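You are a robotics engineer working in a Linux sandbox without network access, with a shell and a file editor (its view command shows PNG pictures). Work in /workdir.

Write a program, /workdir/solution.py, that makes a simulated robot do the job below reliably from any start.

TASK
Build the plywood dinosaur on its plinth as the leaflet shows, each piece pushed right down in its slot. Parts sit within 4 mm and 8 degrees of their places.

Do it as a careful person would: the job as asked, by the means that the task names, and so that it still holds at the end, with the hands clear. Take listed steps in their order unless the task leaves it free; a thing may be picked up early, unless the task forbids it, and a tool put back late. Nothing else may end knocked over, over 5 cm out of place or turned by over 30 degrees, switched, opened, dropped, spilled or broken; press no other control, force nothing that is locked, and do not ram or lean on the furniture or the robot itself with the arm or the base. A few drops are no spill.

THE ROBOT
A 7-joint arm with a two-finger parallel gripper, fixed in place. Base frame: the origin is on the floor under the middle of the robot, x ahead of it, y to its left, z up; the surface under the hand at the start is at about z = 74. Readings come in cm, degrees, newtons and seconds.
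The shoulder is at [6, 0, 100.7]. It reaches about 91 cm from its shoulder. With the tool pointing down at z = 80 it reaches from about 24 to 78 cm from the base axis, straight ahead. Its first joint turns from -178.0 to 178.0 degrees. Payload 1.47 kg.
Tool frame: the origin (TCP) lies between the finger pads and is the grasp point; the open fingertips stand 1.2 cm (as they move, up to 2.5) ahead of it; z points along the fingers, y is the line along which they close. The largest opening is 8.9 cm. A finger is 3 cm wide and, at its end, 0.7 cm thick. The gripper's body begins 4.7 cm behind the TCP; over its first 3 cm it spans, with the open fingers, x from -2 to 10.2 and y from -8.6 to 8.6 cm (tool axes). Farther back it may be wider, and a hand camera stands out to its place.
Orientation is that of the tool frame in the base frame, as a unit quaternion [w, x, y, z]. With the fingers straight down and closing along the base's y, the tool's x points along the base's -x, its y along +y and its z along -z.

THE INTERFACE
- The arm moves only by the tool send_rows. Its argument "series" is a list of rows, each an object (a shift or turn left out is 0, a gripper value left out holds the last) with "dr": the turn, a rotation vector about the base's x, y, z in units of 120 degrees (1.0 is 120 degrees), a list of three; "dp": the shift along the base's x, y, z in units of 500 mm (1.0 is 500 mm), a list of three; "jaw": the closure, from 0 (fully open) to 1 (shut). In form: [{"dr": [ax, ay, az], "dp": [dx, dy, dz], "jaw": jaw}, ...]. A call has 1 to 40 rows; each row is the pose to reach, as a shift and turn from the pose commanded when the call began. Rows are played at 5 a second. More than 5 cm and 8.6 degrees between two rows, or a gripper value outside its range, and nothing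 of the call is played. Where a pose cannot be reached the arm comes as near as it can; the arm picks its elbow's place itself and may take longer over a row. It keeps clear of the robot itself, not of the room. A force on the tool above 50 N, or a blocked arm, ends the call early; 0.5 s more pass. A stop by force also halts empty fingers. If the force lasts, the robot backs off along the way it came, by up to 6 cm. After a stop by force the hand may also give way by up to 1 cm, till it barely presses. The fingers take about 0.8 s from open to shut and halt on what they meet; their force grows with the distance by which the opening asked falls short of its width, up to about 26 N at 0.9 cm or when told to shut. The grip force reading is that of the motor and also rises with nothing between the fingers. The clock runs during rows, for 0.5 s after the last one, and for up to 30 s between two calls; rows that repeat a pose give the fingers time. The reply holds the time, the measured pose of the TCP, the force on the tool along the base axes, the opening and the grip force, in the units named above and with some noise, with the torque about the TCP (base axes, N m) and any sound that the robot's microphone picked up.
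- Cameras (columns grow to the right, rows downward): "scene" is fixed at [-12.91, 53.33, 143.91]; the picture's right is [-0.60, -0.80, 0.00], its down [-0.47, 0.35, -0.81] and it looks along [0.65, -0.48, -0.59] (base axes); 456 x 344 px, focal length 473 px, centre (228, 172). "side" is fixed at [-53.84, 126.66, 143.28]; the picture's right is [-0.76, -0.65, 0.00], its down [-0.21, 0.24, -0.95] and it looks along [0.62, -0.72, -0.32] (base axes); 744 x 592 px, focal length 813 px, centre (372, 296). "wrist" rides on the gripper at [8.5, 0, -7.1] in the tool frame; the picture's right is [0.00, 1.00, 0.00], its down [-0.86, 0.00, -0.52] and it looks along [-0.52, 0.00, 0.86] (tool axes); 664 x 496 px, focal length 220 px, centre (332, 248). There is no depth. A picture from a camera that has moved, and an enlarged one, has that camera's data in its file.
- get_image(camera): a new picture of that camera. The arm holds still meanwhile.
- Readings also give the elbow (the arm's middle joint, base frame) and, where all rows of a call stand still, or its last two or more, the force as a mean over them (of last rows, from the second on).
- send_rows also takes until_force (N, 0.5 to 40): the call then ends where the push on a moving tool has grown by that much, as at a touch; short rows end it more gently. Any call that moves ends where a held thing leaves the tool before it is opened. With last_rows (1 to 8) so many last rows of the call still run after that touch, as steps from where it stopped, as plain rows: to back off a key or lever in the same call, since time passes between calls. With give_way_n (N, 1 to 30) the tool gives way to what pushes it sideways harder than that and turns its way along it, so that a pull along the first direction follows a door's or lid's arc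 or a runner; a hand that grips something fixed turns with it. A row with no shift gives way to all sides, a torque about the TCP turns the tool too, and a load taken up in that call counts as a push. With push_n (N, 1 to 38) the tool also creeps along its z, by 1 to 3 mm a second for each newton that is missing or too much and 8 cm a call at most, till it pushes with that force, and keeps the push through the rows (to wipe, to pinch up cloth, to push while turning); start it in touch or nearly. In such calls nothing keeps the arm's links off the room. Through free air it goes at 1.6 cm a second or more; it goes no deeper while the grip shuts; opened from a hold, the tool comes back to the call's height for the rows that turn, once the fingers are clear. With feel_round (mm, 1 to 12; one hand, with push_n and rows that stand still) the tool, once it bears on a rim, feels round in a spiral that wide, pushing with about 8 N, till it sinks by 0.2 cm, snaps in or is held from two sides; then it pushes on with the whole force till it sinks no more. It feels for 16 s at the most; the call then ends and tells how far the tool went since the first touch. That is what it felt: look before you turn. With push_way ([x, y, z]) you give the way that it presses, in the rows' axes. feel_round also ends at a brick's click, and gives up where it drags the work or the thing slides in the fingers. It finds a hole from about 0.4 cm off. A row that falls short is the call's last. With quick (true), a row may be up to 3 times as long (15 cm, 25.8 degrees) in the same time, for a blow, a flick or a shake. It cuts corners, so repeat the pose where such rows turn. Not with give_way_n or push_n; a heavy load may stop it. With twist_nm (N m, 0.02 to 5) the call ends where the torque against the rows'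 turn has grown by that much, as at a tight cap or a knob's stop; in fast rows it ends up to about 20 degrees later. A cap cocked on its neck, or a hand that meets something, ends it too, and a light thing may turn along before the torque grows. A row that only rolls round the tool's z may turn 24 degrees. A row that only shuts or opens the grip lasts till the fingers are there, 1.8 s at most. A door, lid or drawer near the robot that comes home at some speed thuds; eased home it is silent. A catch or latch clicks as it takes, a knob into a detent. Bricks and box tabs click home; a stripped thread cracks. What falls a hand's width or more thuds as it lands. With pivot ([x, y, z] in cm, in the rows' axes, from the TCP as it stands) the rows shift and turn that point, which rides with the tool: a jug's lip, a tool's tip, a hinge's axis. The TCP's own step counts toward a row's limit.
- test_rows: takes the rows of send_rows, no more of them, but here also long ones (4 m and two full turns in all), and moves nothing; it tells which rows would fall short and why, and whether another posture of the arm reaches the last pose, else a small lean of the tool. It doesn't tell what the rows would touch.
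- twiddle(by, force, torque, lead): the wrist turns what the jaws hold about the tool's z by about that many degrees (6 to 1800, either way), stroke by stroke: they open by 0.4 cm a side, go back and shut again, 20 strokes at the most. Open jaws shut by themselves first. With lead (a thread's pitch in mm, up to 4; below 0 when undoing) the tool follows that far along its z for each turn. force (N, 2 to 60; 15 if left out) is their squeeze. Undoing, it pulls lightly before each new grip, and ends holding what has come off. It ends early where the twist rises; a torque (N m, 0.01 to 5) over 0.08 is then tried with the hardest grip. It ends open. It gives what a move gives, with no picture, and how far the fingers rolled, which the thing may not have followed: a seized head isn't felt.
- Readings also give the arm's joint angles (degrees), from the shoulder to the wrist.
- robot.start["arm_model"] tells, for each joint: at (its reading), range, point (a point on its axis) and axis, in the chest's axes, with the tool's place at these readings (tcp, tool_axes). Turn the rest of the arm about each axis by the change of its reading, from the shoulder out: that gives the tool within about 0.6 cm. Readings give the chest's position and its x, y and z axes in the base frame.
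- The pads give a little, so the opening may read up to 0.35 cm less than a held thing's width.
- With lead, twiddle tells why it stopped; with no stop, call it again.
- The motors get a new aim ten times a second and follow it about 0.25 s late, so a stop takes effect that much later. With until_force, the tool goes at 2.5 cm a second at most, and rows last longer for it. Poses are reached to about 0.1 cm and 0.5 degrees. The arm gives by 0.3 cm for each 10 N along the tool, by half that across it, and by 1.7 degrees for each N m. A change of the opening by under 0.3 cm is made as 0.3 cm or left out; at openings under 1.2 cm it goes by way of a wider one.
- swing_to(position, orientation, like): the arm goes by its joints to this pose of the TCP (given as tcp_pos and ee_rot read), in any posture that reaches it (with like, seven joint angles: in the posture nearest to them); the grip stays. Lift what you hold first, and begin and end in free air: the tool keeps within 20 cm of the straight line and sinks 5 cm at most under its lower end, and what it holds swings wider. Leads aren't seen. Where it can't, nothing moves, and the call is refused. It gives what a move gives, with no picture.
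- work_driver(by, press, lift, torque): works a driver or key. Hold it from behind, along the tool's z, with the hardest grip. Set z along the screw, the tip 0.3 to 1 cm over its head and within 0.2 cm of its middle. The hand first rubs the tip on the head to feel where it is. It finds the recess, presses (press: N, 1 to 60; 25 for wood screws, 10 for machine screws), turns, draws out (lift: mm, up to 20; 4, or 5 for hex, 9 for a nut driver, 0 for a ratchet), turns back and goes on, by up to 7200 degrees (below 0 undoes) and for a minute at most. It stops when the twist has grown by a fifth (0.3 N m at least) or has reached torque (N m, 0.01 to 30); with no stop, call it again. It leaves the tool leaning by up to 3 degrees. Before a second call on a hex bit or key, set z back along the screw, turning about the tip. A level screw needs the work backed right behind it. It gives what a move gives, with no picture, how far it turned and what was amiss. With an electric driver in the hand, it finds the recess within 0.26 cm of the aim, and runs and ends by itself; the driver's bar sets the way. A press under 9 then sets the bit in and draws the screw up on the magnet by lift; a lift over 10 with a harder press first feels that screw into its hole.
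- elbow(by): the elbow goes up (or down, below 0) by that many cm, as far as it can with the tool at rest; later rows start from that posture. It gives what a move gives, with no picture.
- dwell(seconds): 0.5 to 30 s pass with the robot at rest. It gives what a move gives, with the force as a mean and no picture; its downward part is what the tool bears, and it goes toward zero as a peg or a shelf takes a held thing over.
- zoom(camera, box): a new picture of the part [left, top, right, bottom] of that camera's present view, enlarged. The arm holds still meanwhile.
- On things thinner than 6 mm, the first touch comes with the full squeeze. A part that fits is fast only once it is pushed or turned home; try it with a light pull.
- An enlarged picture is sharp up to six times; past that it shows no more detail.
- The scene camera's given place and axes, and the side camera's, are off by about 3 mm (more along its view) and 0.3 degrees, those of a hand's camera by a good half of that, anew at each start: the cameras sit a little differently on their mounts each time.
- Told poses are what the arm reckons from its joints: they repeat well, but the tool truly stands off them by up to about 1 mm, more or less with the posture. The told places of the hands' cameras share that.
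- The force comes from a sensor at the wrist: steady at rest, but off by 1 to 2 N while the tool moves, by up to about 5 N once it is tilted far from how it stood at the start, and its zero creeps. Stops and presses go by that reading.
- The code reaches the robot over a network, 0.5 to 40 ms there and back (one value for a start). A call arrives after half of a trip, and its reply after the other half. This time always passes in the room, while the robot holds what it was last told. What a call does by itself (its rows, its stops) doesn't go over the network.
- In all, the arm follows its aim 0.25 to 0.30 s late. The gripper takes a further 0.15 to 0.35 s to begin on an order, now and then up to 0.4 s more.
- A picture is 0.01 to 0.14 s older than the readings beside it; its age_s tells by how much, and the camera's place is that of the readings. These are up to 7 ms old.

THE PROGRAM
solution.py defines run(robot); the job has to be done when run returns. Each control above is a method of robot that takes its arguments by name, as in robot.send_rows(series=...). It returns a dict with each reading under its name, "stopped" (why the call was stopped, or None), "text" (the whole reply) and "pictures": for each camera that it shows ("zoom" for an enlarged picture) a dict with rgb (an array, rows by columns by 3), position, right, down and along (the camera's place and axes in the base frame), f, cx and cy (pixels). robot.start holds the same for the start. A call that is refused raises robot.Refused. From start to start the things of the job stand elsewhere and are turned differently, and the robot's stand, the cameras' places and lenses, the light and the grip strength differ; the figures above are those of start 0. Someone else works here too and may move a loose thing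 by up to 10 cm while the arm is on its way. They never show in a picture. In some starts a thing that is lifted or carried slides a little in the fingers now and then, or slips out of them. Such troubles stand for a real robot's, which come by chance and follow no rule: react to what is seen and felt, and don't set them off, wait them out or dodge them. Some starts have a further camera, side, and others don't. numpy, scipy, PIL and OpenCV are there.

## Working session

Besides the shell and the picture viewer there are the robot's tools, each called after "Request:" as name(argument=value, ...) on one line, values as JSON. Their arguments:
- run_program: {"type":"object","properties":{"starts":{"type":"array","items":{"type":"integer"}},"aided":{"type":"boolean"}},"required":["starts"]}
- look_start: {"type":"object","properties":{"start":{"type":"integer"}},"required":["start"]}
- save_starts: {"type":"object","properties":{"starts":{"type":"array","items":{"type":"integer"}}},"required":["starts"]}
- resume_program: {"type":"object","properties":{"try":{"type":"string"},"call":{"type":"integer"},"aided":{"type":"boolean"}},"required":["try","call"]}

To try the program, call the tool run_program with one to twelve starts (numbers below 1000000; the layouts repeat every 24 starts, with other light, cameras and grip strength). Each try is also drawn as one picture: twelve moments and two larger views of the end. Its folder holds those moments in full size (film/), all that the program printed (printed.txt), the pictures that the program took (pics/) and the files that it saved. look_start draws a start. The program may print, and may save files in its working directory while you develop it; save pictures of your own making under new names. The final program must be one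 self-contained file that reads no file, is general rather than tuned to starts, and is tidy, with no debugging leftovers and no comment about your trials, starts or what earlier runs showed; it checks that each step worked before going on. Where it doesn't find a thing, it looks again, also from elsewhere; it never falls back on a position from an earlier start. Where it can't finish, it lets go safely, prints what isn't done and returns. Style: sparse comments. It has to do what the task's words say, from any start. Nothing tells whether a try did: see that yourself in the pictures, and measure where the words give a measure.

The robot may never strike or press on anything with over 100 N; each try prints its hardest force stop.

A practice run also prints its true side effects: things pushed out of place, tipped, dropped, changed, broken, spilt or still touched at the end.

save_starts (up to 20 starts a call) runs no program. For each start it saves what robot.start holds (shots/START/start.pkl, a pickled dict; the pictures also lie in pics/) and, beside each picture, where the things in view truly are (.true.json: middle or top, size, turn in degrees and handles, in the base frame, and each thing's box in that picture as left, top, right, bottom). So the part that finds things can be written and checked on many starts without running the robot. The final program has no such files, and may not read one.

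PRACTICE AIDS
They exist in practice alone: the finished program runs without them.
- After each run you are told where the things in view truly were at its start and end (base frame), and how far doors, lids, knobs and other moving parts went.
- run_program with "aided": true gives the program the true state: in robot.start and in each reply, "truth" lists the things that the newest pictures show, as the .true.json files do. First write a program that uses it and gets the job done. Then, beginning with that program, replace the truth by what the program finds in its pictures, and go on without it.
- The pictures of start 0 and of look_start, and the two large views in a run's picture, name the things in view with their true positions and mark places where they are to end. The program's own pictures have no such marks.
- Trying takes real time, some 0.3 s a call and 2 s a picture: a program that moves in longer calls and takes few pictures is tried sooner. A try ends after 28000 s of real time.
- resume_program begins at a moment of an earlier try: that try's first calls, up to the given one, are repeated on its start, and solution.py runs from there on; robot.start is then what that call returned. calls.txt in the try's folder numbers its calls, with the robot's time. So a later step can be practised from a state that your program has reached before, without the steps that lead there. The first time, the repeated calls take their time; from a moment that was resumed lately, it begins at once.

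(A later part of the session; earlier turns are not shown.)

```bash
cd /workdir && cat src/e_find.py src/ea_hunt.py src/f_arm.py src/g_eyes.py
```

```text
# ---------------------------------------------------------------- finding things by their colours

def tints(view):
    if 'tints' not in view.levels:
        r, g, b = cv2.split(np.log(cv2.GaussianBlur(view.rgb.astype(np.float32), (0, 0), 0.9) + 4))
        view.levels['tints'] = np.dstack([r - g, b - g, g])
    return view.levels['tints']


def table_tint(views, points):
    found = []
    for view in views:
        pixels = view.project(points)[0]
        found.append(read(tints(view), pixels)[view.inside(pixels) & view.clear(points, [])])
    return np.median(np.vstack(found), 0)


def likeness(view, colour):
    if colour == 'print' and colour not in view.levels:
        grey = tints(view)[..., 2]
        busy = cv2.GaussianBlur(np.minimum(np.abs(grey - cv2.GaussianBlur(grey, (0, 0), 3)), 0.1), (0, 0), view.f / 50)
        view.levels[colour] = np.clip(busy / 0.035, 0, 1)
    if colour not in view.levels:
        mean, spread = np.array(COLOURS[colour], np.float32)
        miss = np.sum(((tints(view) - np.float32(view.mount.white) - mean) / spread) ** 2, 2)
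        view.levels[colour] = 1 / (1 + (miss / 6) ** 2)
    return view.levels[colour]


def covered(view, bodies):
    """The pixels that these bodies and the robot take up."""
    mask = np.zeros(view.rgb.shape[:2], np.uint8)
    for shape, T in view.screens + [(b.shape, b.world) for b in bodies]:
        o = shape.outline
        a, b = [apply(T, np.c_[o[:, 0], np.full(len(o), y), o[:, 1]]) for y in (shape.low[1], shape.high[1])]
        for face in [a, b, *np.stack([a, np.roll(a, 1, 0), np.roll(b, 1, 0), b], 1)]:
            pixels, depth = view.project(face)
            if depth.min() > 1:
                cv2.fillPoly(mask, [np.round(pixels).astype(np.int32)], 1)
    return cv2.dilate(mask, np.ones((3, 3), np.uint8)).astype(np.float32)


def colour_match(views, bodies, others):
    """How far the faces that should be in view have the bodies' colours."""
    found = total = 0
    for view, body in itertools.product(views, bodies):
        p, T = body.shape.face_points(), body.world
        facing = np.sum(p[:, 3:] * unit(apply(inv(T), view.world[:3, 3]) - p[:, :3]), 1)
        points = apply(T, p[:, :3] + 0.03 * p[:, 3:])
        pixels = view.project(points)[0]
        weight = np.maximum(facing, 0) * view.inside(pixels) * view.clear(points, others)
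        found += weight @ read(likeness(view, body.shape.colour), pixels)
        total += weight.sum()
    return found / (total + 2)


def sightings(views, root, bodies, others, centre, span, cell, facing=None):
    """The likeliest poses of a group that stands on the table, by sliding its colours over the pictures."""
    level = root.world
    level[:2, 3] = 0
    size = int(span / cell)
    grid = np.stack(np.meshgrid(*[c + cell * np.arange(-size, size + 1) for c in centre[:2]]), -1)
    hidden = [covered(v, others) for v in views]
    maps, samples = {}, []
    for body in bodies:
        p = body.shape.face_points()
        T = level @ inv(root.world) @ body.world
        p = apply(T, p[:, :3])[p[:, 3:] @ T[2, :3] > (0.5 if body.shape.thick > 2 else -0.5)]
        for x, y, z in p[np.random.default_rng(0).permutation(len(p))[:max(12, 90 // len(bodies))
                                                                      if body is not bodies[0] else 90]]:
            samples.append((x, y, (body.shape.colour, round(z / cell) * cell)))
    for colour, z in {s[2] for s in samples}:
        found, total = 0, 0.5
        for view, mask in zip(views, hidden):
            pixels = view.project(np.dstack([grid, np.full(grid.shape[:2], z)]))[0]
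            weight = view.inside(pixels) * (1 - read(mask, pixels))
            found, total = found + weight * read(likeness(view, colour), pixels), total + weight
        maps[colour, z] = np.float32(found / total)
    flat = np.array([s[:2] + (0,) for s in samples])
    radius = np.linalg.norm(flat, axis=1).max()
    pad = int(radius / cell) + 2
    maps = {k: np.pad(m, pad) for k, m in maps.items()}
    yaws = np.linspace(0, 360, 4 * int(np.clip(1.2 * radius / cell, 6, 20)), endpoint=False)
    if facing is not None:
        yaws = yaws[np.abs(wrap(yaws - facing)) < 35]
    score = np.zeros((len(yaws),) + grid.shape[:2], np.float32)
    for plane, yaw in zip(score, yaws):
        for (j, i, _), s in zip(np.rint(apply(at(yaw=yaw), flat) / cell).astype(int) + pad, samples):
            plane += maps[s[2]][i:i + len(grid), j:j + len(grid)]
    poses = []
    floor = 0.6 * score.max()
    while len(poses) < (5 if facing is None else 12) and score.max() > floor:
        k, i, j = np.unravel_index(np.argmax(score), score.shape)
        poses.append(at(*grid[i, j], 0, yaws[k]) @ level)
        score[np.abs(wrap(yaws - yaws[k])) < 30, max(i - 4, 0):i + 5, max(j - 4, 0):j + 5] = 0
    return poses


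# ---------------------------------------------------------------- finding a piece that lies anyhow

class Evidence:
    """What a picture says for a thing of some colour being at a point, given the things that are known."""

    def __init__(self, view, colour, bodies, centre):
        self.view = view
        known = likeness(view, 'table')
        for other in {b.shape.colour for b in bodies}:
            mask = covered(view, [b for b in bodies if b.shape.colour == other])
            known = np.maximum(known, likeness(view, other) * cv2.dilate(mask, np.ones((5, 5), np.uint8)))
        odds = 1.6 * (np.sqrt(1 / np.clip(known, 0.25, 1) - 1) - np.sqrt(1 / np.clip(likeness(view, colour), 0.15, 1) - 1))
        self.odds = np.float32(odds * (1 - covered(view, [])))
        self.cell = int(np.ceil(0.3 * view.scale(centre)))
        pixels, depth = view.project(np.vstack([apply(b.world, b.shape.face_points(0.17)[:, :3]) for b in bodies]))
        seen = view.inside(pixels, 0)
        self.depth = np.full(view.size // self.cell + 1, np.inf)
        np.minimum.at(self.depth, tuple((pixels[seen] // self.cell).astype(int).T), depth[seen])

    def at(self, points):
        pixels, depth = self.view.project(points)
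        seen = self.view.inside(pixels, 0)
        x, y = np.moveaxis(np.where(seen[..., None], pixels + 0.5, 0).astype(int), -1, 0)
        return self.odds[y, x] * (seen & (depth < self.depth[x // self.cell, y // self.cell] + 0.9))


class Hunt:
    """A search for a loose piece round a place. Poses are those of the piece's middle."""

    def __init__(self, views, shape, others, place, floor):
        self.views, self.shape, self.others, self.centre = views, shape, others, np.r_[place[:2], floor]
        self.evidence = [Evidence(v, shape.colour, others, self.centre) for v in views]
        self.size = np.linalg.norm(shape.high - shape.low)
        self.rng = np.random.default_rng(0)
        self.points = self.rng.permutation(shape.face_points())[:220] - np.r_[shape.middle, 0, 0, 0]

    def support(self, poses, count=None):
        p, R, places = self.points[:count], poses[:, :3, :3], poses[:, :3, 3]
        points = p[:, :3] @ R.transpose(0, 2, 1) + places[:, None]
        votes = []
        for e in self.evidence:
            toward = unit(np.einsum('nij,ni->nj', R, e.view.world[:3, 3] - places))
            votes.append(np.mean(np.maximum(toward @ p[:, 3:].T, 0) * e.at(points), 1))
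        sunk = np.maximum(self.centre[2] - points[..., 2], 0).mean(1)
        # The worst picture counts little: something unknown may stand in its way.
        return (np.sum(votes, 0) - 0.75 * np.min(votes, 0) - 6 * sunk) / (len(votes) - 0.75)

    def peaks(self, span):
        """Places where at least two pictures show the piece's colour."""
        cell = 0.8 if span > 15 else 0.5
        flat = np.arange(-span, span, cell)
        grid = self.centre + np.stack(np.meshgrid(flat, flat, np.arange(0.4, 19, cell), indexing='ij'), -1)
        votes = np.sort([e.at(grid) for e in self.evidence], 0)
        votes = np.maximum(votes[:-1].sum(0) + np.minimum(votes[-1], 0.5) - 0.5, 0)
        votes = ndimage.gaussian_filter(votes, np.array([1, 1, 0.5]) * min(self.size / 4, 5) / cell, mode='nearest')
        for _ in range(3):
            peak = grid[np.unravel_index(np.argmax(votes), votes.shape)]
            votes[np.linalg.norm(grid - peak, axis=-1) < 0.6 * self.size] = 0
            yield peak

    def scatter(self, place, n=3000):
        """Poses round a place: lying, leaning and upright."""
        angles = self.rng.uniform([0, -90, 0], [360, 90, 360], (n, 3))
        angles[:n // 3, 1] = self.rng.choice([-90, 90], n // 3)
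        angles[-n // 5:, 1:] = 0
        poses = np.tile(np.eye(4), (n, 1, 1))
        poses[:, :3, :3] = Rotation.from_euler('ZXY', angles, degrees=True).as_matrix()
        poses[:, :3, 3] = place + self.rng.normal(0, self.size / 16, (n, 3))
        return poses

    def climb(self, poses, keeps, reaches, count=None):
        """Moves each pose uphill by random steps, and drops the worst as it goes."""
        scores = self.support(poses, count)
        levers = (self.shape.high - self.shape.low)[[2, 0, 0]] / 3.5
        for keep, reach in zip(keeps, reaches * min(self.size, 20)):
            poses = np.repeat(poses[np.argsort(-scores)[:keep]], 8, 0)
            step = self.rng.normal(0, reach, (len(poses), 6)) * (self.rng.random((len(poses), 6)) < 0.6)
            step[::8] = 0
            poses[:, :3, :3] = poses[:, :3, :3] @ Rotation.from_rotvec(step[:, 3:] / levers).as_matrix()
            poses[:, :3, 3] += step[:, :3]
            scores = self.support(poses, count).reshape(-1, 8)
            poses, scores = poses[np.argmax(scores, 1) + np.arange(0, len(poses), 8)], scores.max(1)
        return poses[np.argsort(-scores)]

    def polish(self, T):
        """Fits a pose to the edges: its merit, its share of matching edges, and the pose."""
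        node = Body('middle', local=T)
        piece = Body('loose', self.shape, node, at(*-self.shape.middle))
        refine(self.views, [piece], self.others + [piece], {node: (0.5, 0.5, 0.5, 8, 8, 8)}, (8, 5, 3, 2))
        share = match(self.views, [piece], self.others + [piece])
        return share + np.clip(self.support(node.local[None])[0], -1, 0.6), share, node.local

    def best(self, span, guesses=()):
        """The best pose of the piece within span of the place, after its share of matching edges."""
        poses = np.vstack([self.climb(self.scatter(p), np.geomspace(120, 16, 14).astype(int),
                                      np.geomspace(0.12, 0.04, 14), 90) for p in self.peaks(span)])
        flips = [pose(turn=t) for t in 180 * np.eye(3)]
        poses = np.vstack([poses] + [poses[np.argsort(-self.support(poses))[:4]] @ F for F in flips])
        poses = self.climb(poses, [60] * 8 + [30] * 12, np.geomspace(0.07, 0.012, 20))
        distinct = []
        for T in poses:
            twins = [T] + [T @ flips[2]] * self.shape.symmetric
            if all(np.linalg.norm(offset(U, V) * [8, 8, 8, 1, 1, 1]) > 22 for U in distinct for V in twins):
                distinct.append(T)
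        fits = [self.polish(T) for T in distinct[:8] + [T @ at(*self.shape.middle) for T in guesses]]
        if max(f[1] for f in fits) < 0.6:
            # Colour tells the piece's plane better than how it is turned within it.
            for F, turn in itertools.product([np.eye(4), flips[2]][:2 - self.shape.symmetric], range(0, 360, 20)):
                T = distinct[0] @ F @ pose(turn=(0, turn, 0))
                fits.append(self.polish(self.climb(T[None], [1] * 8, np.geomspace(0.04, 0.015, 8))[0]))
        _, share, T = max(fits, key=lambda f: f[0])
        return share, T @ at(*-self.shape.middle)


# ---------------------------------------------------------------- the arm

DOWN = pose(turn=(180, 0, 0))
ARM_LENGTH, WRIST_BACK, WRIST_ASIDE = 64.9, 24.7, 7.6
SWEEP_RADIUS = 60


class Trouble(Exception):
    pass


class Blocked(Trouble):
    pass


class Misfit(Trouble):
    pass


class Slip(Exception):
    pass


def hand_pose(place, yaw, lean=(0, 0, 0)):
    """Fingers down and the camera's side toward yaw, then leant by a turn about level axes."""
    return at(*place, yaw) @ pose(turn=lean) @ DOWN


def closure(width):
    return float(np.clip(1 - width / 8.9, 0, 1))


class Arm:
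    def __init__(self, robot):
        self.robot = robot
        start = robot.start
        self.shoulder = np.array(start['chest position']) + start['arm_model']['point'][0]
        self.hand = Body('hand')
        self.note(start)
        self.aim = self.pose.copy()

    @property
    def pose(self):
        return self.hand.local

    def note(self, reply):
        w, x, y, z = reply['ee_rot']
        self.hand.local = pose(reply['tcp_pos'], Rotation.from_quat([x, y, z, w]).as_rotvec(degrees=True))
        self.width, self.joints, self.elbow = reply['gripper_width'], reply['joint angles'], reply['elbow']
        self.force, self.stopped, self.text = np.array(reply['wrist_force']), reply['stopped'], reply['text']

    def screens(self):
        joints = [self.shoulder - 30 * UP, self.shoulder, np.array(self.elbow),
                  apply(self.pose, [0, 0, -WRIST_BACK])]
        links = []
        for a, b, r in zip(joints, joints[1:], (11, 8, 7)):
            d = b - a
            T = at(*a, heading(d)) @ pose(turn=(0, -np.degrees(np.arcsin(unit(d)[2])), 0))
            far = np.linalg.norm(d) + r - 2
            links.append((Shape([(-6, -r), (far, -r), (far, r), (-6, r)], 2 * r), T))
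        return hand_screens(self.pose, self.width) + links

    def slack(self, T):
        """How much more the arm could stretch with the tool at T."""
        v = T[..., :3, 3] - WRIST_BACK * T[..., :3, 2] - self.shoulder
        axial = np.sum(v * T[..., :3, 2], -1)
        across = np.sqrt(np.maximum(np.sum(v * v, -1) - axial ** 2, 0))
        return ARM_LENGTH - np.hypot(axial, across - WRIST_ASIDE)

    def strain(self, poses, rise):
        """A cost for each pose, infinite where the arm can't take it or can't rise from it."""
        out = unit((poses[:, :3, 3] - self.shoulder) * [1, 1, 0])
        y, z = poses[:, :3, 1], poses[:, :3, 2]
        roll = np.abs(np.degrees(np.arctan2(np.sum(y * out, 1), np.cross(y, out)[:, 2])))
        tilt = np.degrees(np.arccos(np.clip(-z[:, 2], -1, 1)))
        slack = np.minimum(self.slack(poses), self.slack(at(z=rise) @ poses))
        wrist = np.linalg.norm((poses[:, :3, 3] - WRIST_BACK * z - self.shoulder)[:, :2], axis=1)
        possible = (roll + tilt / 2 < 160) & (slack > 0.7) & (wrist > 19)
        cost = (roll / 600 + 0.25 * np.maximum(2.5 - slack, 0) + 0.15 * np.maximum(28 - wrist, 0)
                + 0.004 * tilt * np.maximum(roll + tilt - 150, 0))
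        return np.where(possible, cost, np.inf)

    def polar(self, T):
        """Radius, bearing and height from the shoulder, the hand's roll from outward, and its lean."""
        axis = np.cross(-UP, T[:3, 2])
        lean = unit(axis) * np.degrees(np.arctan2(np.linalg.norm(axis), -T[2, 2]))
        yaw = heading((pose(turn=-lean) @ T)[:3, 0])
        v = T[:3, 3] - self.shoulder
        return np.r_[np.hypot(*v[:2]), heading(v), T[2, 3], wrap(yaw - heading(v)), apply(at(yaw=-yaw), lean)]

    def from_polar(self, p):
        place = apply(at(*self.shoulder[:2], 0, p[1]), [p[0], 0, p[2]])
        return hand_pose(place, p[1] + p[3], p[4:])

    def play(self, poses, width=None, **options):
        """Runs through poses; tells whether it came to the last one."""
        for i in range(0, len(poses), 40):
            part = poses[i:i + 40]
            rows = [{'dp': ((T - self.aim)[:3, 3] / 50).tolist(),
                     'dr': (turn_of(T @ inv(self.aim)) / 120).tolist()} for T in part]
            if width is not None:
                rows[0]['jaw'] = closure(width)
            self.note(self.robot.send_rows(series=rows, **options))
            debug('play', len(rows), options, width, 'off', (self.pose - part[-1])[:3, 3], 'F', self.force, 'w', self.width, self.stopped, text=self.text)
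            if self.stopped or 'out of reach' in self.text:
                self.settle()
                if 'left the tool' in (self.stopped or ''):
                    raise Slip('a piece slipped from the fingers')
                return False
            self.aim = part[-1].copy()
        return True

    def settle(self):
        """Reckons the next rows from where the hand is read to be, which takes out its standing error."""
        self.aim = self.pose.copy()

    @staticmethod
    def between(A, B, step=4.0):
        shift, turn = (B - A)[:3, 3], turn_of(B @ inv(A))
        n = int(max(1, np.ceil(np.linalg.norm(shift) / step), np.ceil(np.linalg.norm(turn) / 8)))
        out = [pose(A[:3, 3] + shift * k / n, turn * k / n) for k in range(1, n + 1)]
        for T in out:
            T[:3, :3] = T[:3, :3] @ A[:3, :3]
        return out

    def line(self, goal, step=4.0, rest=0, width=None, **options):
        return self.play(self.between(self.aim, goal, step) + [goal] * rest, width, **options)

    def grip(self, width):
        self.play([self.aim], width)

    def strayed(self):
        return max(abs(self.joints[2]), abs(wrap(self.joints[0] - self.polar(self.pose)[1]))) > 70

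    def raise_elbow(self):
        self.note(self.robot.elbow(by=40))
        debug('ELBOW', self.joints)
        self.settle()

    def unwind(self, height):
        """Rises and takes the plain posture, elbow up, so that no joint runs into its end."""
        _, bearing, level, roll = self.polar(self.aim)[:4]
        for radius in (44, 34):
            goal = self.from_polar([radius, bearing, max(level, height + 5), np.clip(roll, -150, 150), 0, 0, 0])
            self.play(self.route(goal, height + 5))
            self.raise_elbow()
            x, y, z, w = Rotation.from_matrix(goal[:3, :3]).as_quat()
            like = [bearing, 0, 0, 105, 0, 75, -self.polar(goal)[3]]
            with contextlib.suppress(self.robot.Refused):
                self.note(self.robot.swing_to(position=goal[:3, 3].tolist(), orientation=[w, x, y, z], like=like))
                debug('UNWOUND', self.joints, text=self.text)
                return self.settle()

    def route(self, goal, height, radius=None):
        """Poses that lead up to height and round the shoulder to above the goal."""
        a, b = self.polar(self.aim), self.polar(goal)
        a[3] = wrap(a[3] + self.joints[6]) - self.joints[6]
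        b[1] = a[1] + wrap(b[1] - a[1])
        corners = [p.copy() for p in (a, a, a, b, b)]
        for p in corners[1:]:
            p[2] = max(p[2], height)
        for p in corners[2:4]:
            p[0] = radius or min(p[0], max(SWEEP_RADIUS, min(a[0], b[0])))
        path = [self.aim]
        for p, q in zip(corners, corners[1:]):
            d = np.abs(q - p)
            far = np.linalg.norm([d[0], np.radians(d[1]) * max(p[0], q[0]), d[2]])
            turn = np.linalg.norm([q[1] + q[3] - p[1] - p[3], *d[4:]])
            n = int(np.ceil(max(far / 3.8, turn / 7.8) - 1e-3))
            for k in range(1, n + 1):
                s = p + (q - p) * k / n
                while self.slack(self.from_polar(s)) < 0.5:
                    s[0] -= 0.3
                path += self.between(path[-1], self.from_polar(s), 4.8)
        return path[1:] + path[-1:]

    def travel(self, goal, height, width=None, radius=None, touch=4.0):
        """Over everything and gently down to goal; tells whether it came down freely."""
        if self.strayed():
            self.raise_elbow()
        if width is not None and self.strayed():
            self.unwind(height)
        if not self.play(self.route(goal, height, radius), width):
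            if not self.stopped:
                self.unwind(height)
            if self.stopped or not self.play(self.route(goal, height, radius), width):
                raise Trouble('the arm was held up on its way (%s)' % (self.stopped or 'out of reach'))
        self.settle()
        return (self.aim - goal)[2, 3] < 0.2 or self.line(goal, 1.0, rest=1, until_force=touch)
class Eyes:
    def __init__(self, robot, arm):
        self.robot, self.arm = robot, arm
        self.first = robot.start['pictures']
        self.mounts = {name: Body(name) for name in self.first}
        self.fixed = [name for name in self.first if name != 'wrist']
        self.wrist = inv(arm.pose) @ View(self.first['wrist'], None).told

    def view(self, camera, picture):
        view = View(picture, self.mounts[camera], self.arm.screens())
        if camera == 'wrist':
            self.wrist = inv(self.arm.pose) @ view.told
        return view

    def picture(self, camera):
        return self.view(camera, self.robot.get_image(camera=camera)['pictures'][camera])

    def expected(self, camera):
        view = View(self.first[camera], self.mounts[camera], self.arm.screens())
        if camera == 'wrist':
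            view.told = self.arm.pose @ self.wrist
        return view

    def zoom(self, camera, points):
        view = self.expected(camera)
        pixels = np.clip(view.project(points)[0], 0, view.size)
        low, high = pixels.min(0), pixels.max(0)
        size = view.size * np.clip(np.max((high - low) / view.size), 1 / 6, 1)
        corner = np.clip((low + high - size) / 2, 0, view.size - size)
        box = [int(round(v)) for v in (*corner, *(corner + size))]
        return self.view(camera, self.robot.zoom(camera=camera, box=box)['pictures']['zoom'])

    def worth(self, camera, body, others):
        """How much of a body a fixed camera shows, how large, and how squarely."""
        view = self.expected(camera)
        points = apply(body.world, body.shape.edge_points(0.5)[:, :3])
        seen = view.inside(view.project(points)[0]) & view.clear(points, [o for o in others if o is not body])
        square = abs(unit(view.world[:3, 3] - body.middle) @ body.world[:3, 1])
        return seen.mean() * view.scale(body.middle) * (0.3 + min(square, 0.7))

    def close_up(self, points, body, others):
        """Enlarged pictures from the hand and from the fixed camera that shows the body best, if any shows it."""
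        worth, best = max((self.worth(camera, body, others), camera) for camera in self.fixed)
        return [self.zoom(camera, points) for camera in ['wrist'] + [best] * int(worth > 0.25)]
```

```bash
cd /workdir && cat src/h_grasp.py src/i_job.py src/j_scene.py
```

```text
# ---------------------------------------------------------------- choosing a grasp

TIP = 2.5


class Relief:
    """The heights of some bodies round a place, as seen from above."""
    CELL, SIZE = 0.25, 560

    def __init__(self, bodies, centre, floor):
        self.corner = centre[:2] - self.CELL * self.SIZE / 2
        self.fine = np.full((self.SIZE, self.SIZE), floor, np.float32)
        for body in bodies:
            p, T = body.shape.face_points(0.17), body.world
            p = apply(T, p[p[:, 3:] @ T[2, :3] > 0.05, :3])
            np.maximum.at(self.fine, self.cells(p), p[:, 2].astype(np.float32))
        self.near, self.coarse = [cv2.dilate(self.fine, np.ones((n, n), np.uint8)) for n in (5, 7)]

    def cells(self, points):
        return tuple(np.clip((points[..., i] - self.corner[i]) / self.CELL, 0, self.SIZE - 1).astype(int)
                     for i in (0, 1))

    def room(self, height):
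        """For each cell, the distance to the nearest one that is higher than this."""
        return self.CELL * cv2.distanceTransform(np.uint8(self.fine < height), cv2.DIST_L2, 5)

    def under(self, poses, points, heights):
        """For each pose, whether all the points that it carries stand above the heights."""
        p = np.float32(points) @ np.float32(poses[:, :3, :3].transpose(0, 2, 1)) + np.float32(poses[:, None, :3, 3])
        return np.all(p[..., 2] > heights[self.cells(p)], 1)

    def clears(self, poses, points, lowest):
        """For each pose, whether the points, none taken as lower than lowest, keep well off the heights."""
        p = points @ poses[:, :3, :3].transpose(0, 2, 1) + poses[:, None, :3, 3]
        return np.all(np.maximum(p[..., 2], lowest) > self.near[self.cells(p)], 1)

    def admits(self, poses, width, tip=TIP, hollow=False):
        """At which of these poses the hand can come straight down; hollow leaves out what is between the fingers."""
        fingers, palm = hand_points(round(width, 1), round(tip / 0.05) * 0.05, hollow)
        free = self.under(poses, fingers, self.fine)
        free[free] = self.under(poses[free], palm, self.coarse)
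        return free


def skin(boxes, step):
    """Points on the leading ends and the sides of boxes: x from, x to, half of y, z from, z to."""
    def spaced(a, b):
        return np.linspace(a, b, int(np.ceil((b - a) / step)) + 1)
    points = []
    for x0, x1, y, z0, z1 in boxes:
        points += itertools.product(spaced(x0, x1), spaced(-y, y), [z1])
        points += itertools.product([x0, x1], spaced(-y, y), spaced(z0, z1)[:-1:2])
        points += itertools.product(spaced(x0, x1)[1:-1], [-y, y], spaced(z0, z1)[:-1:2])
    return np.array(points, np.float32)


@functools.lru_cache(None)
def hand_points(width, tip, hollow):
    w = width / 2
    fingers = skin([(-1.75, 1.75, w + 0.85, tip - 2.8, tip + 0.25), (-0.9, 0.9, w + 1.5, tip - 1, tip - 0.6)], 0.4)
    palm = skin([(-1.3, 1.3, w + 1.8, -4, tip - 3.2), (-0.6, 0.6, 5.3 + 0.8 * w, -8, -3.2), (-2.7, 2.9, 5.2, -8, -4.2),
                 (-3.8, 3.8, 5.3, -18, -8), (-5.7, -3.8, 3, -12, -7.7), (3, 10.7, 1.5, -12, -6.1),
                 (-6.5, 6.5, 6.5, -30, -18)], 1.5)
    return fingers[np.abs(fingers[:, 1]) >= hollow * (w - 0.2)], palm


def grasps(shape, push_x):
    """Hand poses in a piece's own frame and their costs; upright, deep and over push_x is cheap."""
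    if 'grasps' not in shape.cache:
        face = shape.face_points(0.2)
        face = face[face[:, 4] > 0.5, :3]
        top = face[np.abs(face[:, 0] - push_x) < 1.6, 2].max()
        found = []
        for tilt, side, x, z in itertools.product(range(-72, 73, 9), (0, 180), push_x + np.arange(-3.5, 3.6, 0.5),
                                                  top - np.arange(0.4, 3.9, 0.2)):
            G = pose((x, 0, z), (0, tilt, 0)) @ at(yaw=side) @ DOWN @ at(z=-TIP)
            p = apply(inv(G), face)
            held = (np.abs(p[:, 0]) < 1.6) & (p[:, 2] < TIP)
            area = 0.04 * held.sum()
            if area > 1.8 and p[held, 2].min() > TIP - 3.3 and p[:, 2].min() > -4 and G[2, 0] > -0.5:
                lever = abs(face[held, 0].mean() - push_x)
                found.append((abs(tilt) / 12 + 0.7 * lever + 12 / area, G))
        found.sort(key=lambda g: g[0])
        shape.cache['grasps'] = tuple(np.array(part) for part in zip(*found))
    return shape.cache['grasps']


def strips(shape):
    """Finger-wide strips over a piece, all ways round. Each gives a frame with z along the strip, and in
    that frame the piece's face points, their centre, and the points and normals of the rim within the strip."""
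    face = shape.face_points(0.2)
    face = face[face[:, 4] > 0.5, :3] * [1, 0, 1]
    rim = shape.edge_points(0.09)
    rim = rim[rim[:, 10] > 0.5]
    for tilt, aside in itertools.product(range(-180, 180, 10), np.arange(-9, 9.1, 0.5)):
        S = pose(face.mean(0), (0, tilt, 0)) @ DOWN @ at(aside)
        p, r = apply(inv(S), face), apply(inv(S), rim[:, :3])
        inside = np.abs(r[:, 0]) < 1.6
        if np.any(np.abs(p[:, 0]) < 0.6):
            yield S, p, r[inside], rim[inside, 6:9] @ S[:3, :3]


class Pinch:
    """A grasp by the faces, from any side. The pad meets the rim at near, the piece ends at far (along the tool)."""

    def __init__(self, G, near, centre, far, cost, contact):
        self.G, self.near, self.centre, self.far, self.cost, self.contact = G, near, centre, far, cost, contact

    def cost_at(self, seat):
        tilt = np.degrees(np.arccos(np.clip(-self.G[2, 2], -1, 1)))
        return tilt / 12 + 0.7 * abs(self.contact[0] - seat.push_x) if tilt < 62 else np.inf


def pinches(shape):
    if 'pinches' not in shape.cache:
        found = []
        for (S, p, rim, _), deep in itertools.product(strips(shape), (1.35, 2.3)):
            end = rim[:, 2].min() + deep
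            held = p[(np.abs(p[:, 0]) < 1.6) & (p[:, 2] < end)]
            area, centre = 0.04 * len(held), p.mean(0)
            if area > 1.0 and p[:, 2].min() > end - TIP - 4:
                cost = 4 / area + 0.5 * abs(centre[0]) + 0.5 * abs(held[:, 0].mean())
                found += [Pinch(S @ at(z=end - TIP, yaw=side), TIP - deep, centre[2] - end + TIP,
                                p[:, 2].max() - end + TIP, cost, apply(S, held.mean(0))) for side in (0, 180)]
        shape.cache['pinches'] = found
    return shape.cache['pinches']


def rim_holds(points, rim, normals, half):
    """Where fingers that reach half to either side can close on the rim within a strip: cost and both ends."""
    inside = np.abs(rim[:, 0]) < half
    rim, normals = rim[inside], normals[inside]
    z = np.sort(np.r_[points[np.abs(points[:, 0]) < half + 0.3, 2], rim[:, 2]])
    cuts = np.flatnonzero(np.diff(z) > 2.2)
    for low, high in itertools.product(z[np.r_[0, cuts + 1]], z[np.r_[cuts, -1]]) if len(rim) else []:
        within = (rim[:, 2] >= low) & (rim[:, 2] <= high)
        if not 1 < high - low < 8.15 or not within.any():
            continue
        ends = rim[within, 2].min(), rim[within, 2].max()
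        touch = [within & (np.abs(rim[:, 2] - e) < 0.06) for e in ends]
        a, b = [rim[t, 0] for t in touch]
        skew = np.arctan2(max(0, a.min() - b.max(), b.min() - a.max()), ends[1] - ends[0])
        slant = max(np.arcsin(np.abs(normals[t, 0]).min()) * (np.abs(rim[t, 0]).max() > min(half - 0.1, 2 * half - 1))
                    for t in touch)
        lever = np.linalg.norm(points.mean(0) - [(a.mean() + b.mean()) / 2, 0, sum(ends) / 2])
        if max(skew, slant) < np.radians(25) and ends[1] - ends[0] > 1:
            yield (np.degrees(skew + slant) / 8 + lever / 2 + 1 / (0.4 + max(np.ptp(a), np.ptp(b)))
                   + max(high - low - 7, 0)), ends


def clasps(shape):
    """Grasps by the rim: cost, width, and the hand's pose from over the face at +y and from over the other.
    A hand that leans holds the rim with a corner of each fingertip."""
    if 'clasps' not in shape.cache:
        found = []
        for (S, points, rim, normals), lean in itertools.product(strips(shape), (0, 22, 42)):
            a = np.radians(lean)
            half = min(1.6, shape.thick / np.sin(2 * a + 1e-6))
            for (cost, ends), side in itertools.product(rim_holds(points, rim, normals, half), (1, -1)[:1 + (lean > 0)]):
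                width = ends[1] - ends[0]
                hand = (pose((side * (shape.thick * np.tan(a) - half), 0, shape.thick / 2), (0, side * lean, 0))
                        @ at(1.6 * side, 0, -finger_tip(width)))
                found.append((cost + lean / 15, width,
                              [S @ pose((0, 0, sum(ends) / 2), (turn, 0, 0)) @ hand for turn in (-90, 90)]))
        shape.cache['clasps'] = found
    return shape.cache['clasps']


# ---------------------------------------------------------------- the leaflet

FOOT = 0.8
STEPS = [('wide leg', 'narrow leg', 'fern'), ('backbone',), ('head',), ('small rib', 'large rib'),
         ('yellow plate', 'orange plate'), ('tail spikes',)]


class Seat:
    """A piece's place on its base, how far it slides in, and where along it a push is borne."""

    def __init__(self, kind, base, local, depth, push_x=0.0):
        self.kind, self.base, self.local, self.depth, self.push_x = kind, base, local, depth, push_x
        self.piece, self.seen = None, False
        self.step = next((i for i, kinds in enumerate(STEPS) if kind in kinds), None)
        self.turns = (0,) if kind in ('backbone', 'head') else (0, 180)
        # A firm push on the neck or the tail would tip the backbone out of its legs.
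        self.delicate = kind in ('head', 'tail spikes')
        self.touch = 1.0 if self.delicate else 3.0
        self.play = (1, 0.3, 0.3) if kind == 'backbone' else (2.5, 2.5, 2.5)

    @property
    def world(self):
        return self.base.piece.world @ self.local

    def sits(self, lax=1.0):
        D, middle = inv(self.world) @ self.piece.world, self.piece.shape.middle
        far, turn = np.linalg.norm(apply(D, middle) - middle), np.linalg.norm(turn_of(D))
        debug('  check', self.kind, np.array([far, turn]))
        return far < 0.27 * lax and turn < lax * (1.2 if self.kind == 'backbone' else 5.5)

    def catch(self, piece):
        """Takes on a fallen piece of its kind that stands in its slot; tells whether it does."""
        if piece.name == self.kind and not self.piece and self.base.piece:
            for T in [piece.world @ at(yaw=turn) for turn in self.turns]:
                error = offset(self.world, T)
                if np.hypot(*error[:2]) < 0.8 and error[2] < self.depth - 0.3 and np.linalg.norm(error[3:]) < 25:
                    piece.put(self.base.piece, T)
                    self.piece = piece
                    return True
        return False


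def footing(base):
    seat = Seat(base.name, None, None, 0)
    seat.piece = base
    return seat


def seating(plinth):
    ground = footing(plinth)
    seats = [Seat('wide leg', ground, at(5, 0, FOOT, 90), 2 - FOOT),
             Seat('narrow leg', ground, at(-10, 0, FOOT, 90), 2 - FOOT),
             Seat('fern', ground, at(11.8, -4.2, FOOT), 2 - FOOT)]
    bone = Seat('backbone', ground, at(-2.5, 0, FOOT + 5), 3.1, 1.0)
    ribs = [Seat(kind, bone, at(x, 0, z, 90), 3.2) for kind, x, z in (
        ('small rib', -5, 1.5), ('large rib', 0, 1.8), ('large rib', 5, 2.2), ('small rib', 10, 2.6))]
    plates = [Seat(kind, rib, at(x, 0, z, 90), 2.3) for rib in ribs for x in (-1.8, 1.8)
              for kind, z in [('yellow plate', 4.7) if rib.kind == 'small rib' else ('orange plate', 6.1)]]
    spikes = [Seat('tail spikes', bone, at(x, 0, z, 90), 2.1) for x, z in ((17, 4.0), (21.2, 3.8))]
    return seats + [bone, Seat('head', bone, at(-15, 0, 3.3), 1.3, -0.2)] + ribs + plates + spikes


# ---------------------------------------------------------------- what is where

TABLE_BELOW_SHOULDER = 26.7

# Spreads of a pose: x, y, z, and the turns about them.
ON_TABLE = (0.4, 0.4, 0.08, 0.08, 0.08, 1.5)
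IN_SLOT = (0.08, 0.04, 0.04, 0.8, 0.5, 0.5)
IN_HAND = (0.3, 0.05, 0.3, 0.3, 3.0, 0.3)
WOBBLE = (0.06, 0.06, 0.06, 0.04, 0.04, 0.04)


class Scene:
    """The model of the kit, kept up with the cameras."""

    def __init__(self, robot):
        self.arm = Arm(robot)
        self.eyes = Eyes(robot, self.arm)
        self.table = Body('table', local=at(z=self.arm.shoulder[2] - TABLE_BELOW_SHOULDER))
        self.hold = Body('hold', parent=self.arm.hand)
        self.bodies = []
        self.seats = []
        self.origins = {}
        self.rng = np.random.default_rng(0)

    @property
    def floor(self):
        return self.table.local[2, 3]

    def within(self, points, margin, also=()):
        """Which points lie in the convex patch that the kit's bases span, with some further corners."""
        corners = [apply(b.world, b.shape.corners)[:, :2] for b in self.bases()]
        sides = ConvexHull(np.vstack(corners + list(also))).equations
        return np.all(points[:, :2] @ sides[:, :2].T + sides[:, 2] < margin, 1)

    def bases(self):
        return [b for b in self.bodies if b.shape.colour in ('blue', 'rack')]

    def family(self, root):
        return [b for b in self.bodies if root in b.chain()]

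    def root(self, body):
        return body.chain()[-2]

    def group(self, name):
        root = Body(name, SHAPES[name], self.table)
        return [root] + [Body(kind, SHAPES[kind], root, at(x, y, z)) for kind, x, y, z in STOCK.get(name, [])]

    def level(self, root):
        """The root's pose, set flat on the table."""
        return at(*root.local[:2, 3], 0, heading(root.local[:3, 0]))

    def around(self, body, margin):
        corners = apply(body.world, body.shape.corners)
        return np.vstack([corners + d for d in margin * np.vstack([np.eye(3), -np.eye(3)])])

    def locate(self, views, group, centre, span, facing=None, least=0.3):
        """Looks for a group all over the pictures and leaves it where it fits best."""
        root = group[0]
        others = [b for b in self.bodies if b not in group]
        size = np.ptp(root.shape.corners[:, :2], axis=0)
        small = size.max() < 12
        before, root.local = root.local, np.eye(4)
        found = []
        for T in sightings(views, root, group, others, centre, span, 0.6 if small else 1.0, facing):
            root.put(self.table, T)
            spans = (1.2, 1.2, 0, 0, 0, 15) if small else (*np.maximum(size / 10, 1.8), 0, 0, 0, 5)
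            if facing is not None:
                search(views, group, others + group, root, (4, 6, 0, 0, 0, 12), 3.0)
            search(views, group, others + group, root, spans)
            refine(views, group, others + group, {root: (1, 1, 0, 0, 0, 4)}, (6, 3))
            fits = match(views, group, others + group), colour_match(views, group, others + group)
            debug('  candidate', root.name, root.world[:2, 3], heading(root.world[:3, 0]), np.array(fits))
            found.append((fits[0] + fits[1], fits, root.local))
        _, fits, T = max(found, key=lambda f: f[0], default=(0, (0, 0), None))
        good = min(fits) > least and sum(fits) > 0.85
        root.local = T if good else before
        if good:
            self.origins[root] = root.middle
        return good

    def lookout(self, bearing, roll, radius=48, lean=0, frame=None):
        height = max(self.floor + 29, self.cruise())
        width = None if self.family(self.hold) else 2.6
        self.arm.travel(self.arm.from_polar([radius, bearing, height, roll, 0, -lean, 0]), height, width)
        return self.eyes.picture('wrist') if frame is None else self.eyes.zoom('wrist', frame)

    def cruise(self, goal=None):
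        """The height above which the hand and its load, turned as now or as at the goal, are clear of everything."""
        tops = [apply(b.world, b.shape.corners)[:, 2].max() for b in self.bodies
                if self.hold not in b.chain() and b.name != 'leaflet']
        hand = self.arm.pose
        points = [[[10, 0, -4], [0, 7, -4], [0, -7, -4], [0, 0, 4]]]
        points += [apply(inv(hand) @ b.world, b.shape.corners) for b in self.family(self.hold)]
        hang = max(-np.min(np.vstack(points) @ T[2, :3]) for T in (hand, hand if goal is None else goal))
        return max(tops, default=self.floor) + 3 + max(hang, 4)

    def survey(self):
        """Finds the kit; if a part of it isn't seen, all is looked at again from other sides."""
        arm, eyes = self.arm, self.eyes
        views = [eyes.view(camera, picture) for camera, picture in eyes.first.items()]
        ahead = np.array([apply(at(*arm.shoulder[:2], self.floor, a), [r, 0, 0])
                          for r in range(30, 72, 2) for a in range(-30, 91, 2)])
        for view in views:
            view.mount.white = table_tint([view], ahead)
        centre = arm.shoulder + [25, 15, 0]
        plinth = self.group('plinth')
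        bearing = heading(plinth[0].middle - arm.shoulder) if self.locate(views, plinth, centre, 70) else 30
        for roll, radius in ((90, 48), (45, 54), (130, 42)):
            views += [self.lookout(bearing + 32, roll, radius), self.lookout(bearing, 0, radius, 2700 / roll + 15),
                      self.lookout(bearing - 32, -roll, radius)]
            self.bodies, missing = [], []
            for name in ('plinth', 'rib rack', 'plate rack', 'backbone rack', 'head'):
                group = self.group(name)
                if self.locate(views, group, centre, 75):
                    self.bodies += group
                    self.calibrate(views)
                else:
                    missing.append(name)
            debug('match', missing, [round(match([v], self.bodies, self.bodies), 2) for v in views], show=(views, self.bodies))
            if not missing:
                self.seats = seating(self.bodies[0])
                leaflet = self.group('leaflet')
                if self.locate(views, leaflet, self.bodies[0].middle, 45, bearing, 0.6):
                    self.bodies += leaflet
                debug('leaflet', len(self.bodies), show=(views, self.bodies))
                return
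            if 'plinth' not in missing:
                bearing = heading(self.bodies[0].middle - arm.shoulder)
            views = [eyes.picture(camera) for camera in eyes.fixed]
        raise Trouble('the %s was not found' % missing[0])

    def calibrate(self, views):
        """Fits the cameras' mounts and the table's height to the things found so far."""
        free = {v.slack: WOBBLE for v in views if v.mount.name == 'wrist'}
        free.update({m: (0.2,) * 6 if name == 'wrist' else (0.4,) * 3 + (0.3,) * 3
                     for name, m in self.eyes.mounts.items()})
        free[self.table] = (0, 0, 0.5, 0, 0, 0)
        prior = {node: node.rest for node in free}
        free.update({b: (1, 1, 0, 0, 0, 3) for b in self.bodies if b.parent is self.table})
        refine(views, self.bodies, self.bodies, free, (8, 5, 3, 2, 2), prior)
        debug('calibrated table %.2f' % self.floor, list(self.eyes.mounts))

    def shows(self, views, piece):
        """Whether the better pictures show a piece as it is modelled."""
        scores = [match([v], [piece], self.bodies) + colour_match([v], [piece], self.bodies) for v in views]
        return np.mean(sorted(scores)[-1 - len(views) // 4:]) > 1.0

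    def fit_either(self, views, node, spreads, *searches):
        """Fits node from where it is, then after ever wider searches, which have to match clearly better.
        A search is six spans and a first turn within the piece's plane."""
        group, start, fits = self.family(node), node.local, []
        for *spans, turn in ((0,) * 7, *searches):
            blur = 2.5 if len(fits) < 2 else 4.0
            node.local = start @ pose(turn=(0, turn, 0))
            search(views, group, self.bodies, node, spans, blur)
            refine(views, group, self.bodies, {node: np.maximum(spreads, np.array(spans) / 4)}, (3 * blur, 4, 2))
            fits.append((match(views, group, self.bodies) - min(0.05 * len(fits), 0.1), node.local))
            if max(f[0] for f in fits) > (0.75 if len(fits) < 3 else 0.6):
                break
        debug('  either', [round(f[0], 2) for f in fits])
        node.local = max(fits, key=lambda f: f[0])[1]

    def fit_hold(self, views):
        """Fits the held piece, which may have slid and turned between the pads or be wedged askew."""
        self.fit_either(views, self.hold, IN_HAND, (0.5, 0, 0.5, 0, 5, 0, 0),
                        *[(1.5, 0, 3.2, 0, 14, 0, turn) for turn in (0, 25, -25)],
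                        *[(0.7, 0, 0.7, 12, 8, 9, turn) for turn in (0, 15, -15)])

    def fit(self, views, root):
        """Fits a group, its pieces one by one, and what the hand holds."""
        group, held = self.family(root), self.family(self.hold)
        debug(dump=(self, views, root))
        free = {**{b: IN_SLOT for b in group}, root: ON_TABLE}
        free.update({v.slack: WOBBLE for v in views if v.mount.name != 'wrist'})
        prior = {**{b: b.rest for b in group}, root: self.level(root)}
        if held:
            free[self.hold] = IN_HAND
            self.fit_hold(views)
        search(views, group, self.bodies, root, (0.3, 0.3, 0, 0, 0, 1), 2.5)
        refine(views, group + held, self.bodies, free, (8, 4, 2), prior)

    def relocate(self, root):
        """Looks from above for a group that is no longer where it was."""
        arm = self.arm
        group = self.family(root)
        radius, bearing = arm.polar(at(*root.middle) @ DOWN)[:2]
        views = []
        for roll in (60, -60, 0):
            views.append(self.lookout(bearing + roll / 8, roll, np.clip(radius, 40, 55)))
            views += [self.eyes.picture(camera) for camera in self.eyes.fixed[:1] if roll == 60]
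            if self.locate(views, group, root.middle, 16 if roll else 40):
                debug('RELOCATED', root.name, show=(views, self.bodies))
                return
        if root in self.bases():
            raise Trouble('the %s was not found again' % root.name)
        self.find(root, root.middle)

    def set_loose(self, piece, T):
        """Enters a piece that lies or stands anyhow; one that is nearly flat on a level is laid quite flat."""
        T = T @ at(*piece.shape.middle)
        flat = pose(turn=np.degrees(np.cross(T[:3, 1] * np.sign(T[2, 1]), UP)))[:3, :3] @ T[:3, :3]
        for level in (0, 1.8, 2.0):
            z = self.floor + level + piece.shape.thick / 2
            if abs(T[2, 1]) > 0.9975 and abs(T[2, 3] - z) < 0.1 + 0.15 * (level == 0):
                T[:3, :3], T[2, 3] = flat, z
        piece.parent = Body('loose', None, self.table, inv(self.table.world) @ T)
        piece.local = piece.rest = at(*-piece.shape.middle)

    def look_round(self, place, turn, frame=None):
        """Pictures of a place from three sides and from the fixed cameras."""
        arm, eyes = self.arm, self.eyes
        radius, bearing = arm.polar(at(*place) @ DOWN)[:2]
        bearings = [heading(b.middle - arm.shoulder) for b in self.bases()]
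        views = []
        for side in (1, 0, -1) if arm.polar(arm.pose)[3] > 0 else (-1, 0, 1):
            toward = np.clip(bearing + 8 * side, min(bearings) - 3, max(bearings) + 3)
            views.append(self.lookout(toward, 80 * side + turn, np.clip(radius - 6 * abs(side), 34, 58), frame=frame))
            if len(views) == 1:
                views += [eyes.picture(c) if frame is None else eyes.zoom(c, frame) for c in eyes.fixed]
        return views

    def find(self, piece, place, close=False):
        """Looks for a piece that has got away near a place: widely, then closely, and from other sides each time."""
        guesses = [piece.world]
        self.bodies.remove(piece)
        piece.parent = self.table
        for seat in self.seats:
            seat.piece = None if seat.piece is piece else seat.piece
        size = np.linalg.norm(piece.shape.high - piece.shape.low)
        for span, turn in [(0, 0)] * close + [(26, 0), (26, 35), (50, -35), (50, 0)]:
            near = place
            if span:
                views = self.look_round(place, turn)
                debug(dump=(self, views, piece, place))
                share, T = Hunt(views, piece.shape, self.bodies, place, self.floor).best(span)
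                debug('  hunted %.2f' % share, apply(T, piece.shape.middle), T[:3, 1], show=(views, self.bodies + [Body('', piece.shape, None, T)]))
                near, guesses = apply(T, piece.shape.middle), [T]
            views = self.look_round(near, turn, near + (size / 2 + 4) * np.vstack([np.eye(3), -np.eye(3)]))
            debug(dump=(self, views, piece, near))
            share, T = Hunt(views, piece.shape, self.bodies, near, self.floor).best(size / 4 + 4, guesses)
            debug('  FOUND %.2f' % share, apply(T, piece.shape.middle), T[:3, 1], show=(views, self.bodies + [Body('', piece.shape, None, T)]))
            if share > 0.47:
                self.set_loose(piece, T)
                self.bodies.append(piece)
                return
        raise Trouble('the %s has fallen and was not found' % piece.name)

    def spot(self, piece):
        """Fits a loose piece from close by; tells whether it is still there."""
        views = self.eyes.close_up(self.around(piece, 2), piece, self.bodies)
        flat = abs(piece.world[2, 1]) > 0.9999
        spreads = (0.3, 0.04, 0.3, 0.2, 3, 0.2) if flat else (0.2, 0.2, 0.2, 1.5, 1.5, 1.5)
        before = piece.parent.local
        self.fit_either(views, piece.parent, spreads, (0.3, 0.2 * (not flat), 0.3, 0, 4, 0, 0), (1.2, 0, 1.2, 0, 15, 0, 0))
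        debug('  spot', offset(before, piece.parent.local), scores(self, views, piece, piece), show=(views, self.bodies))
        return match(views, [piece], self.bodies) > 0.4
```

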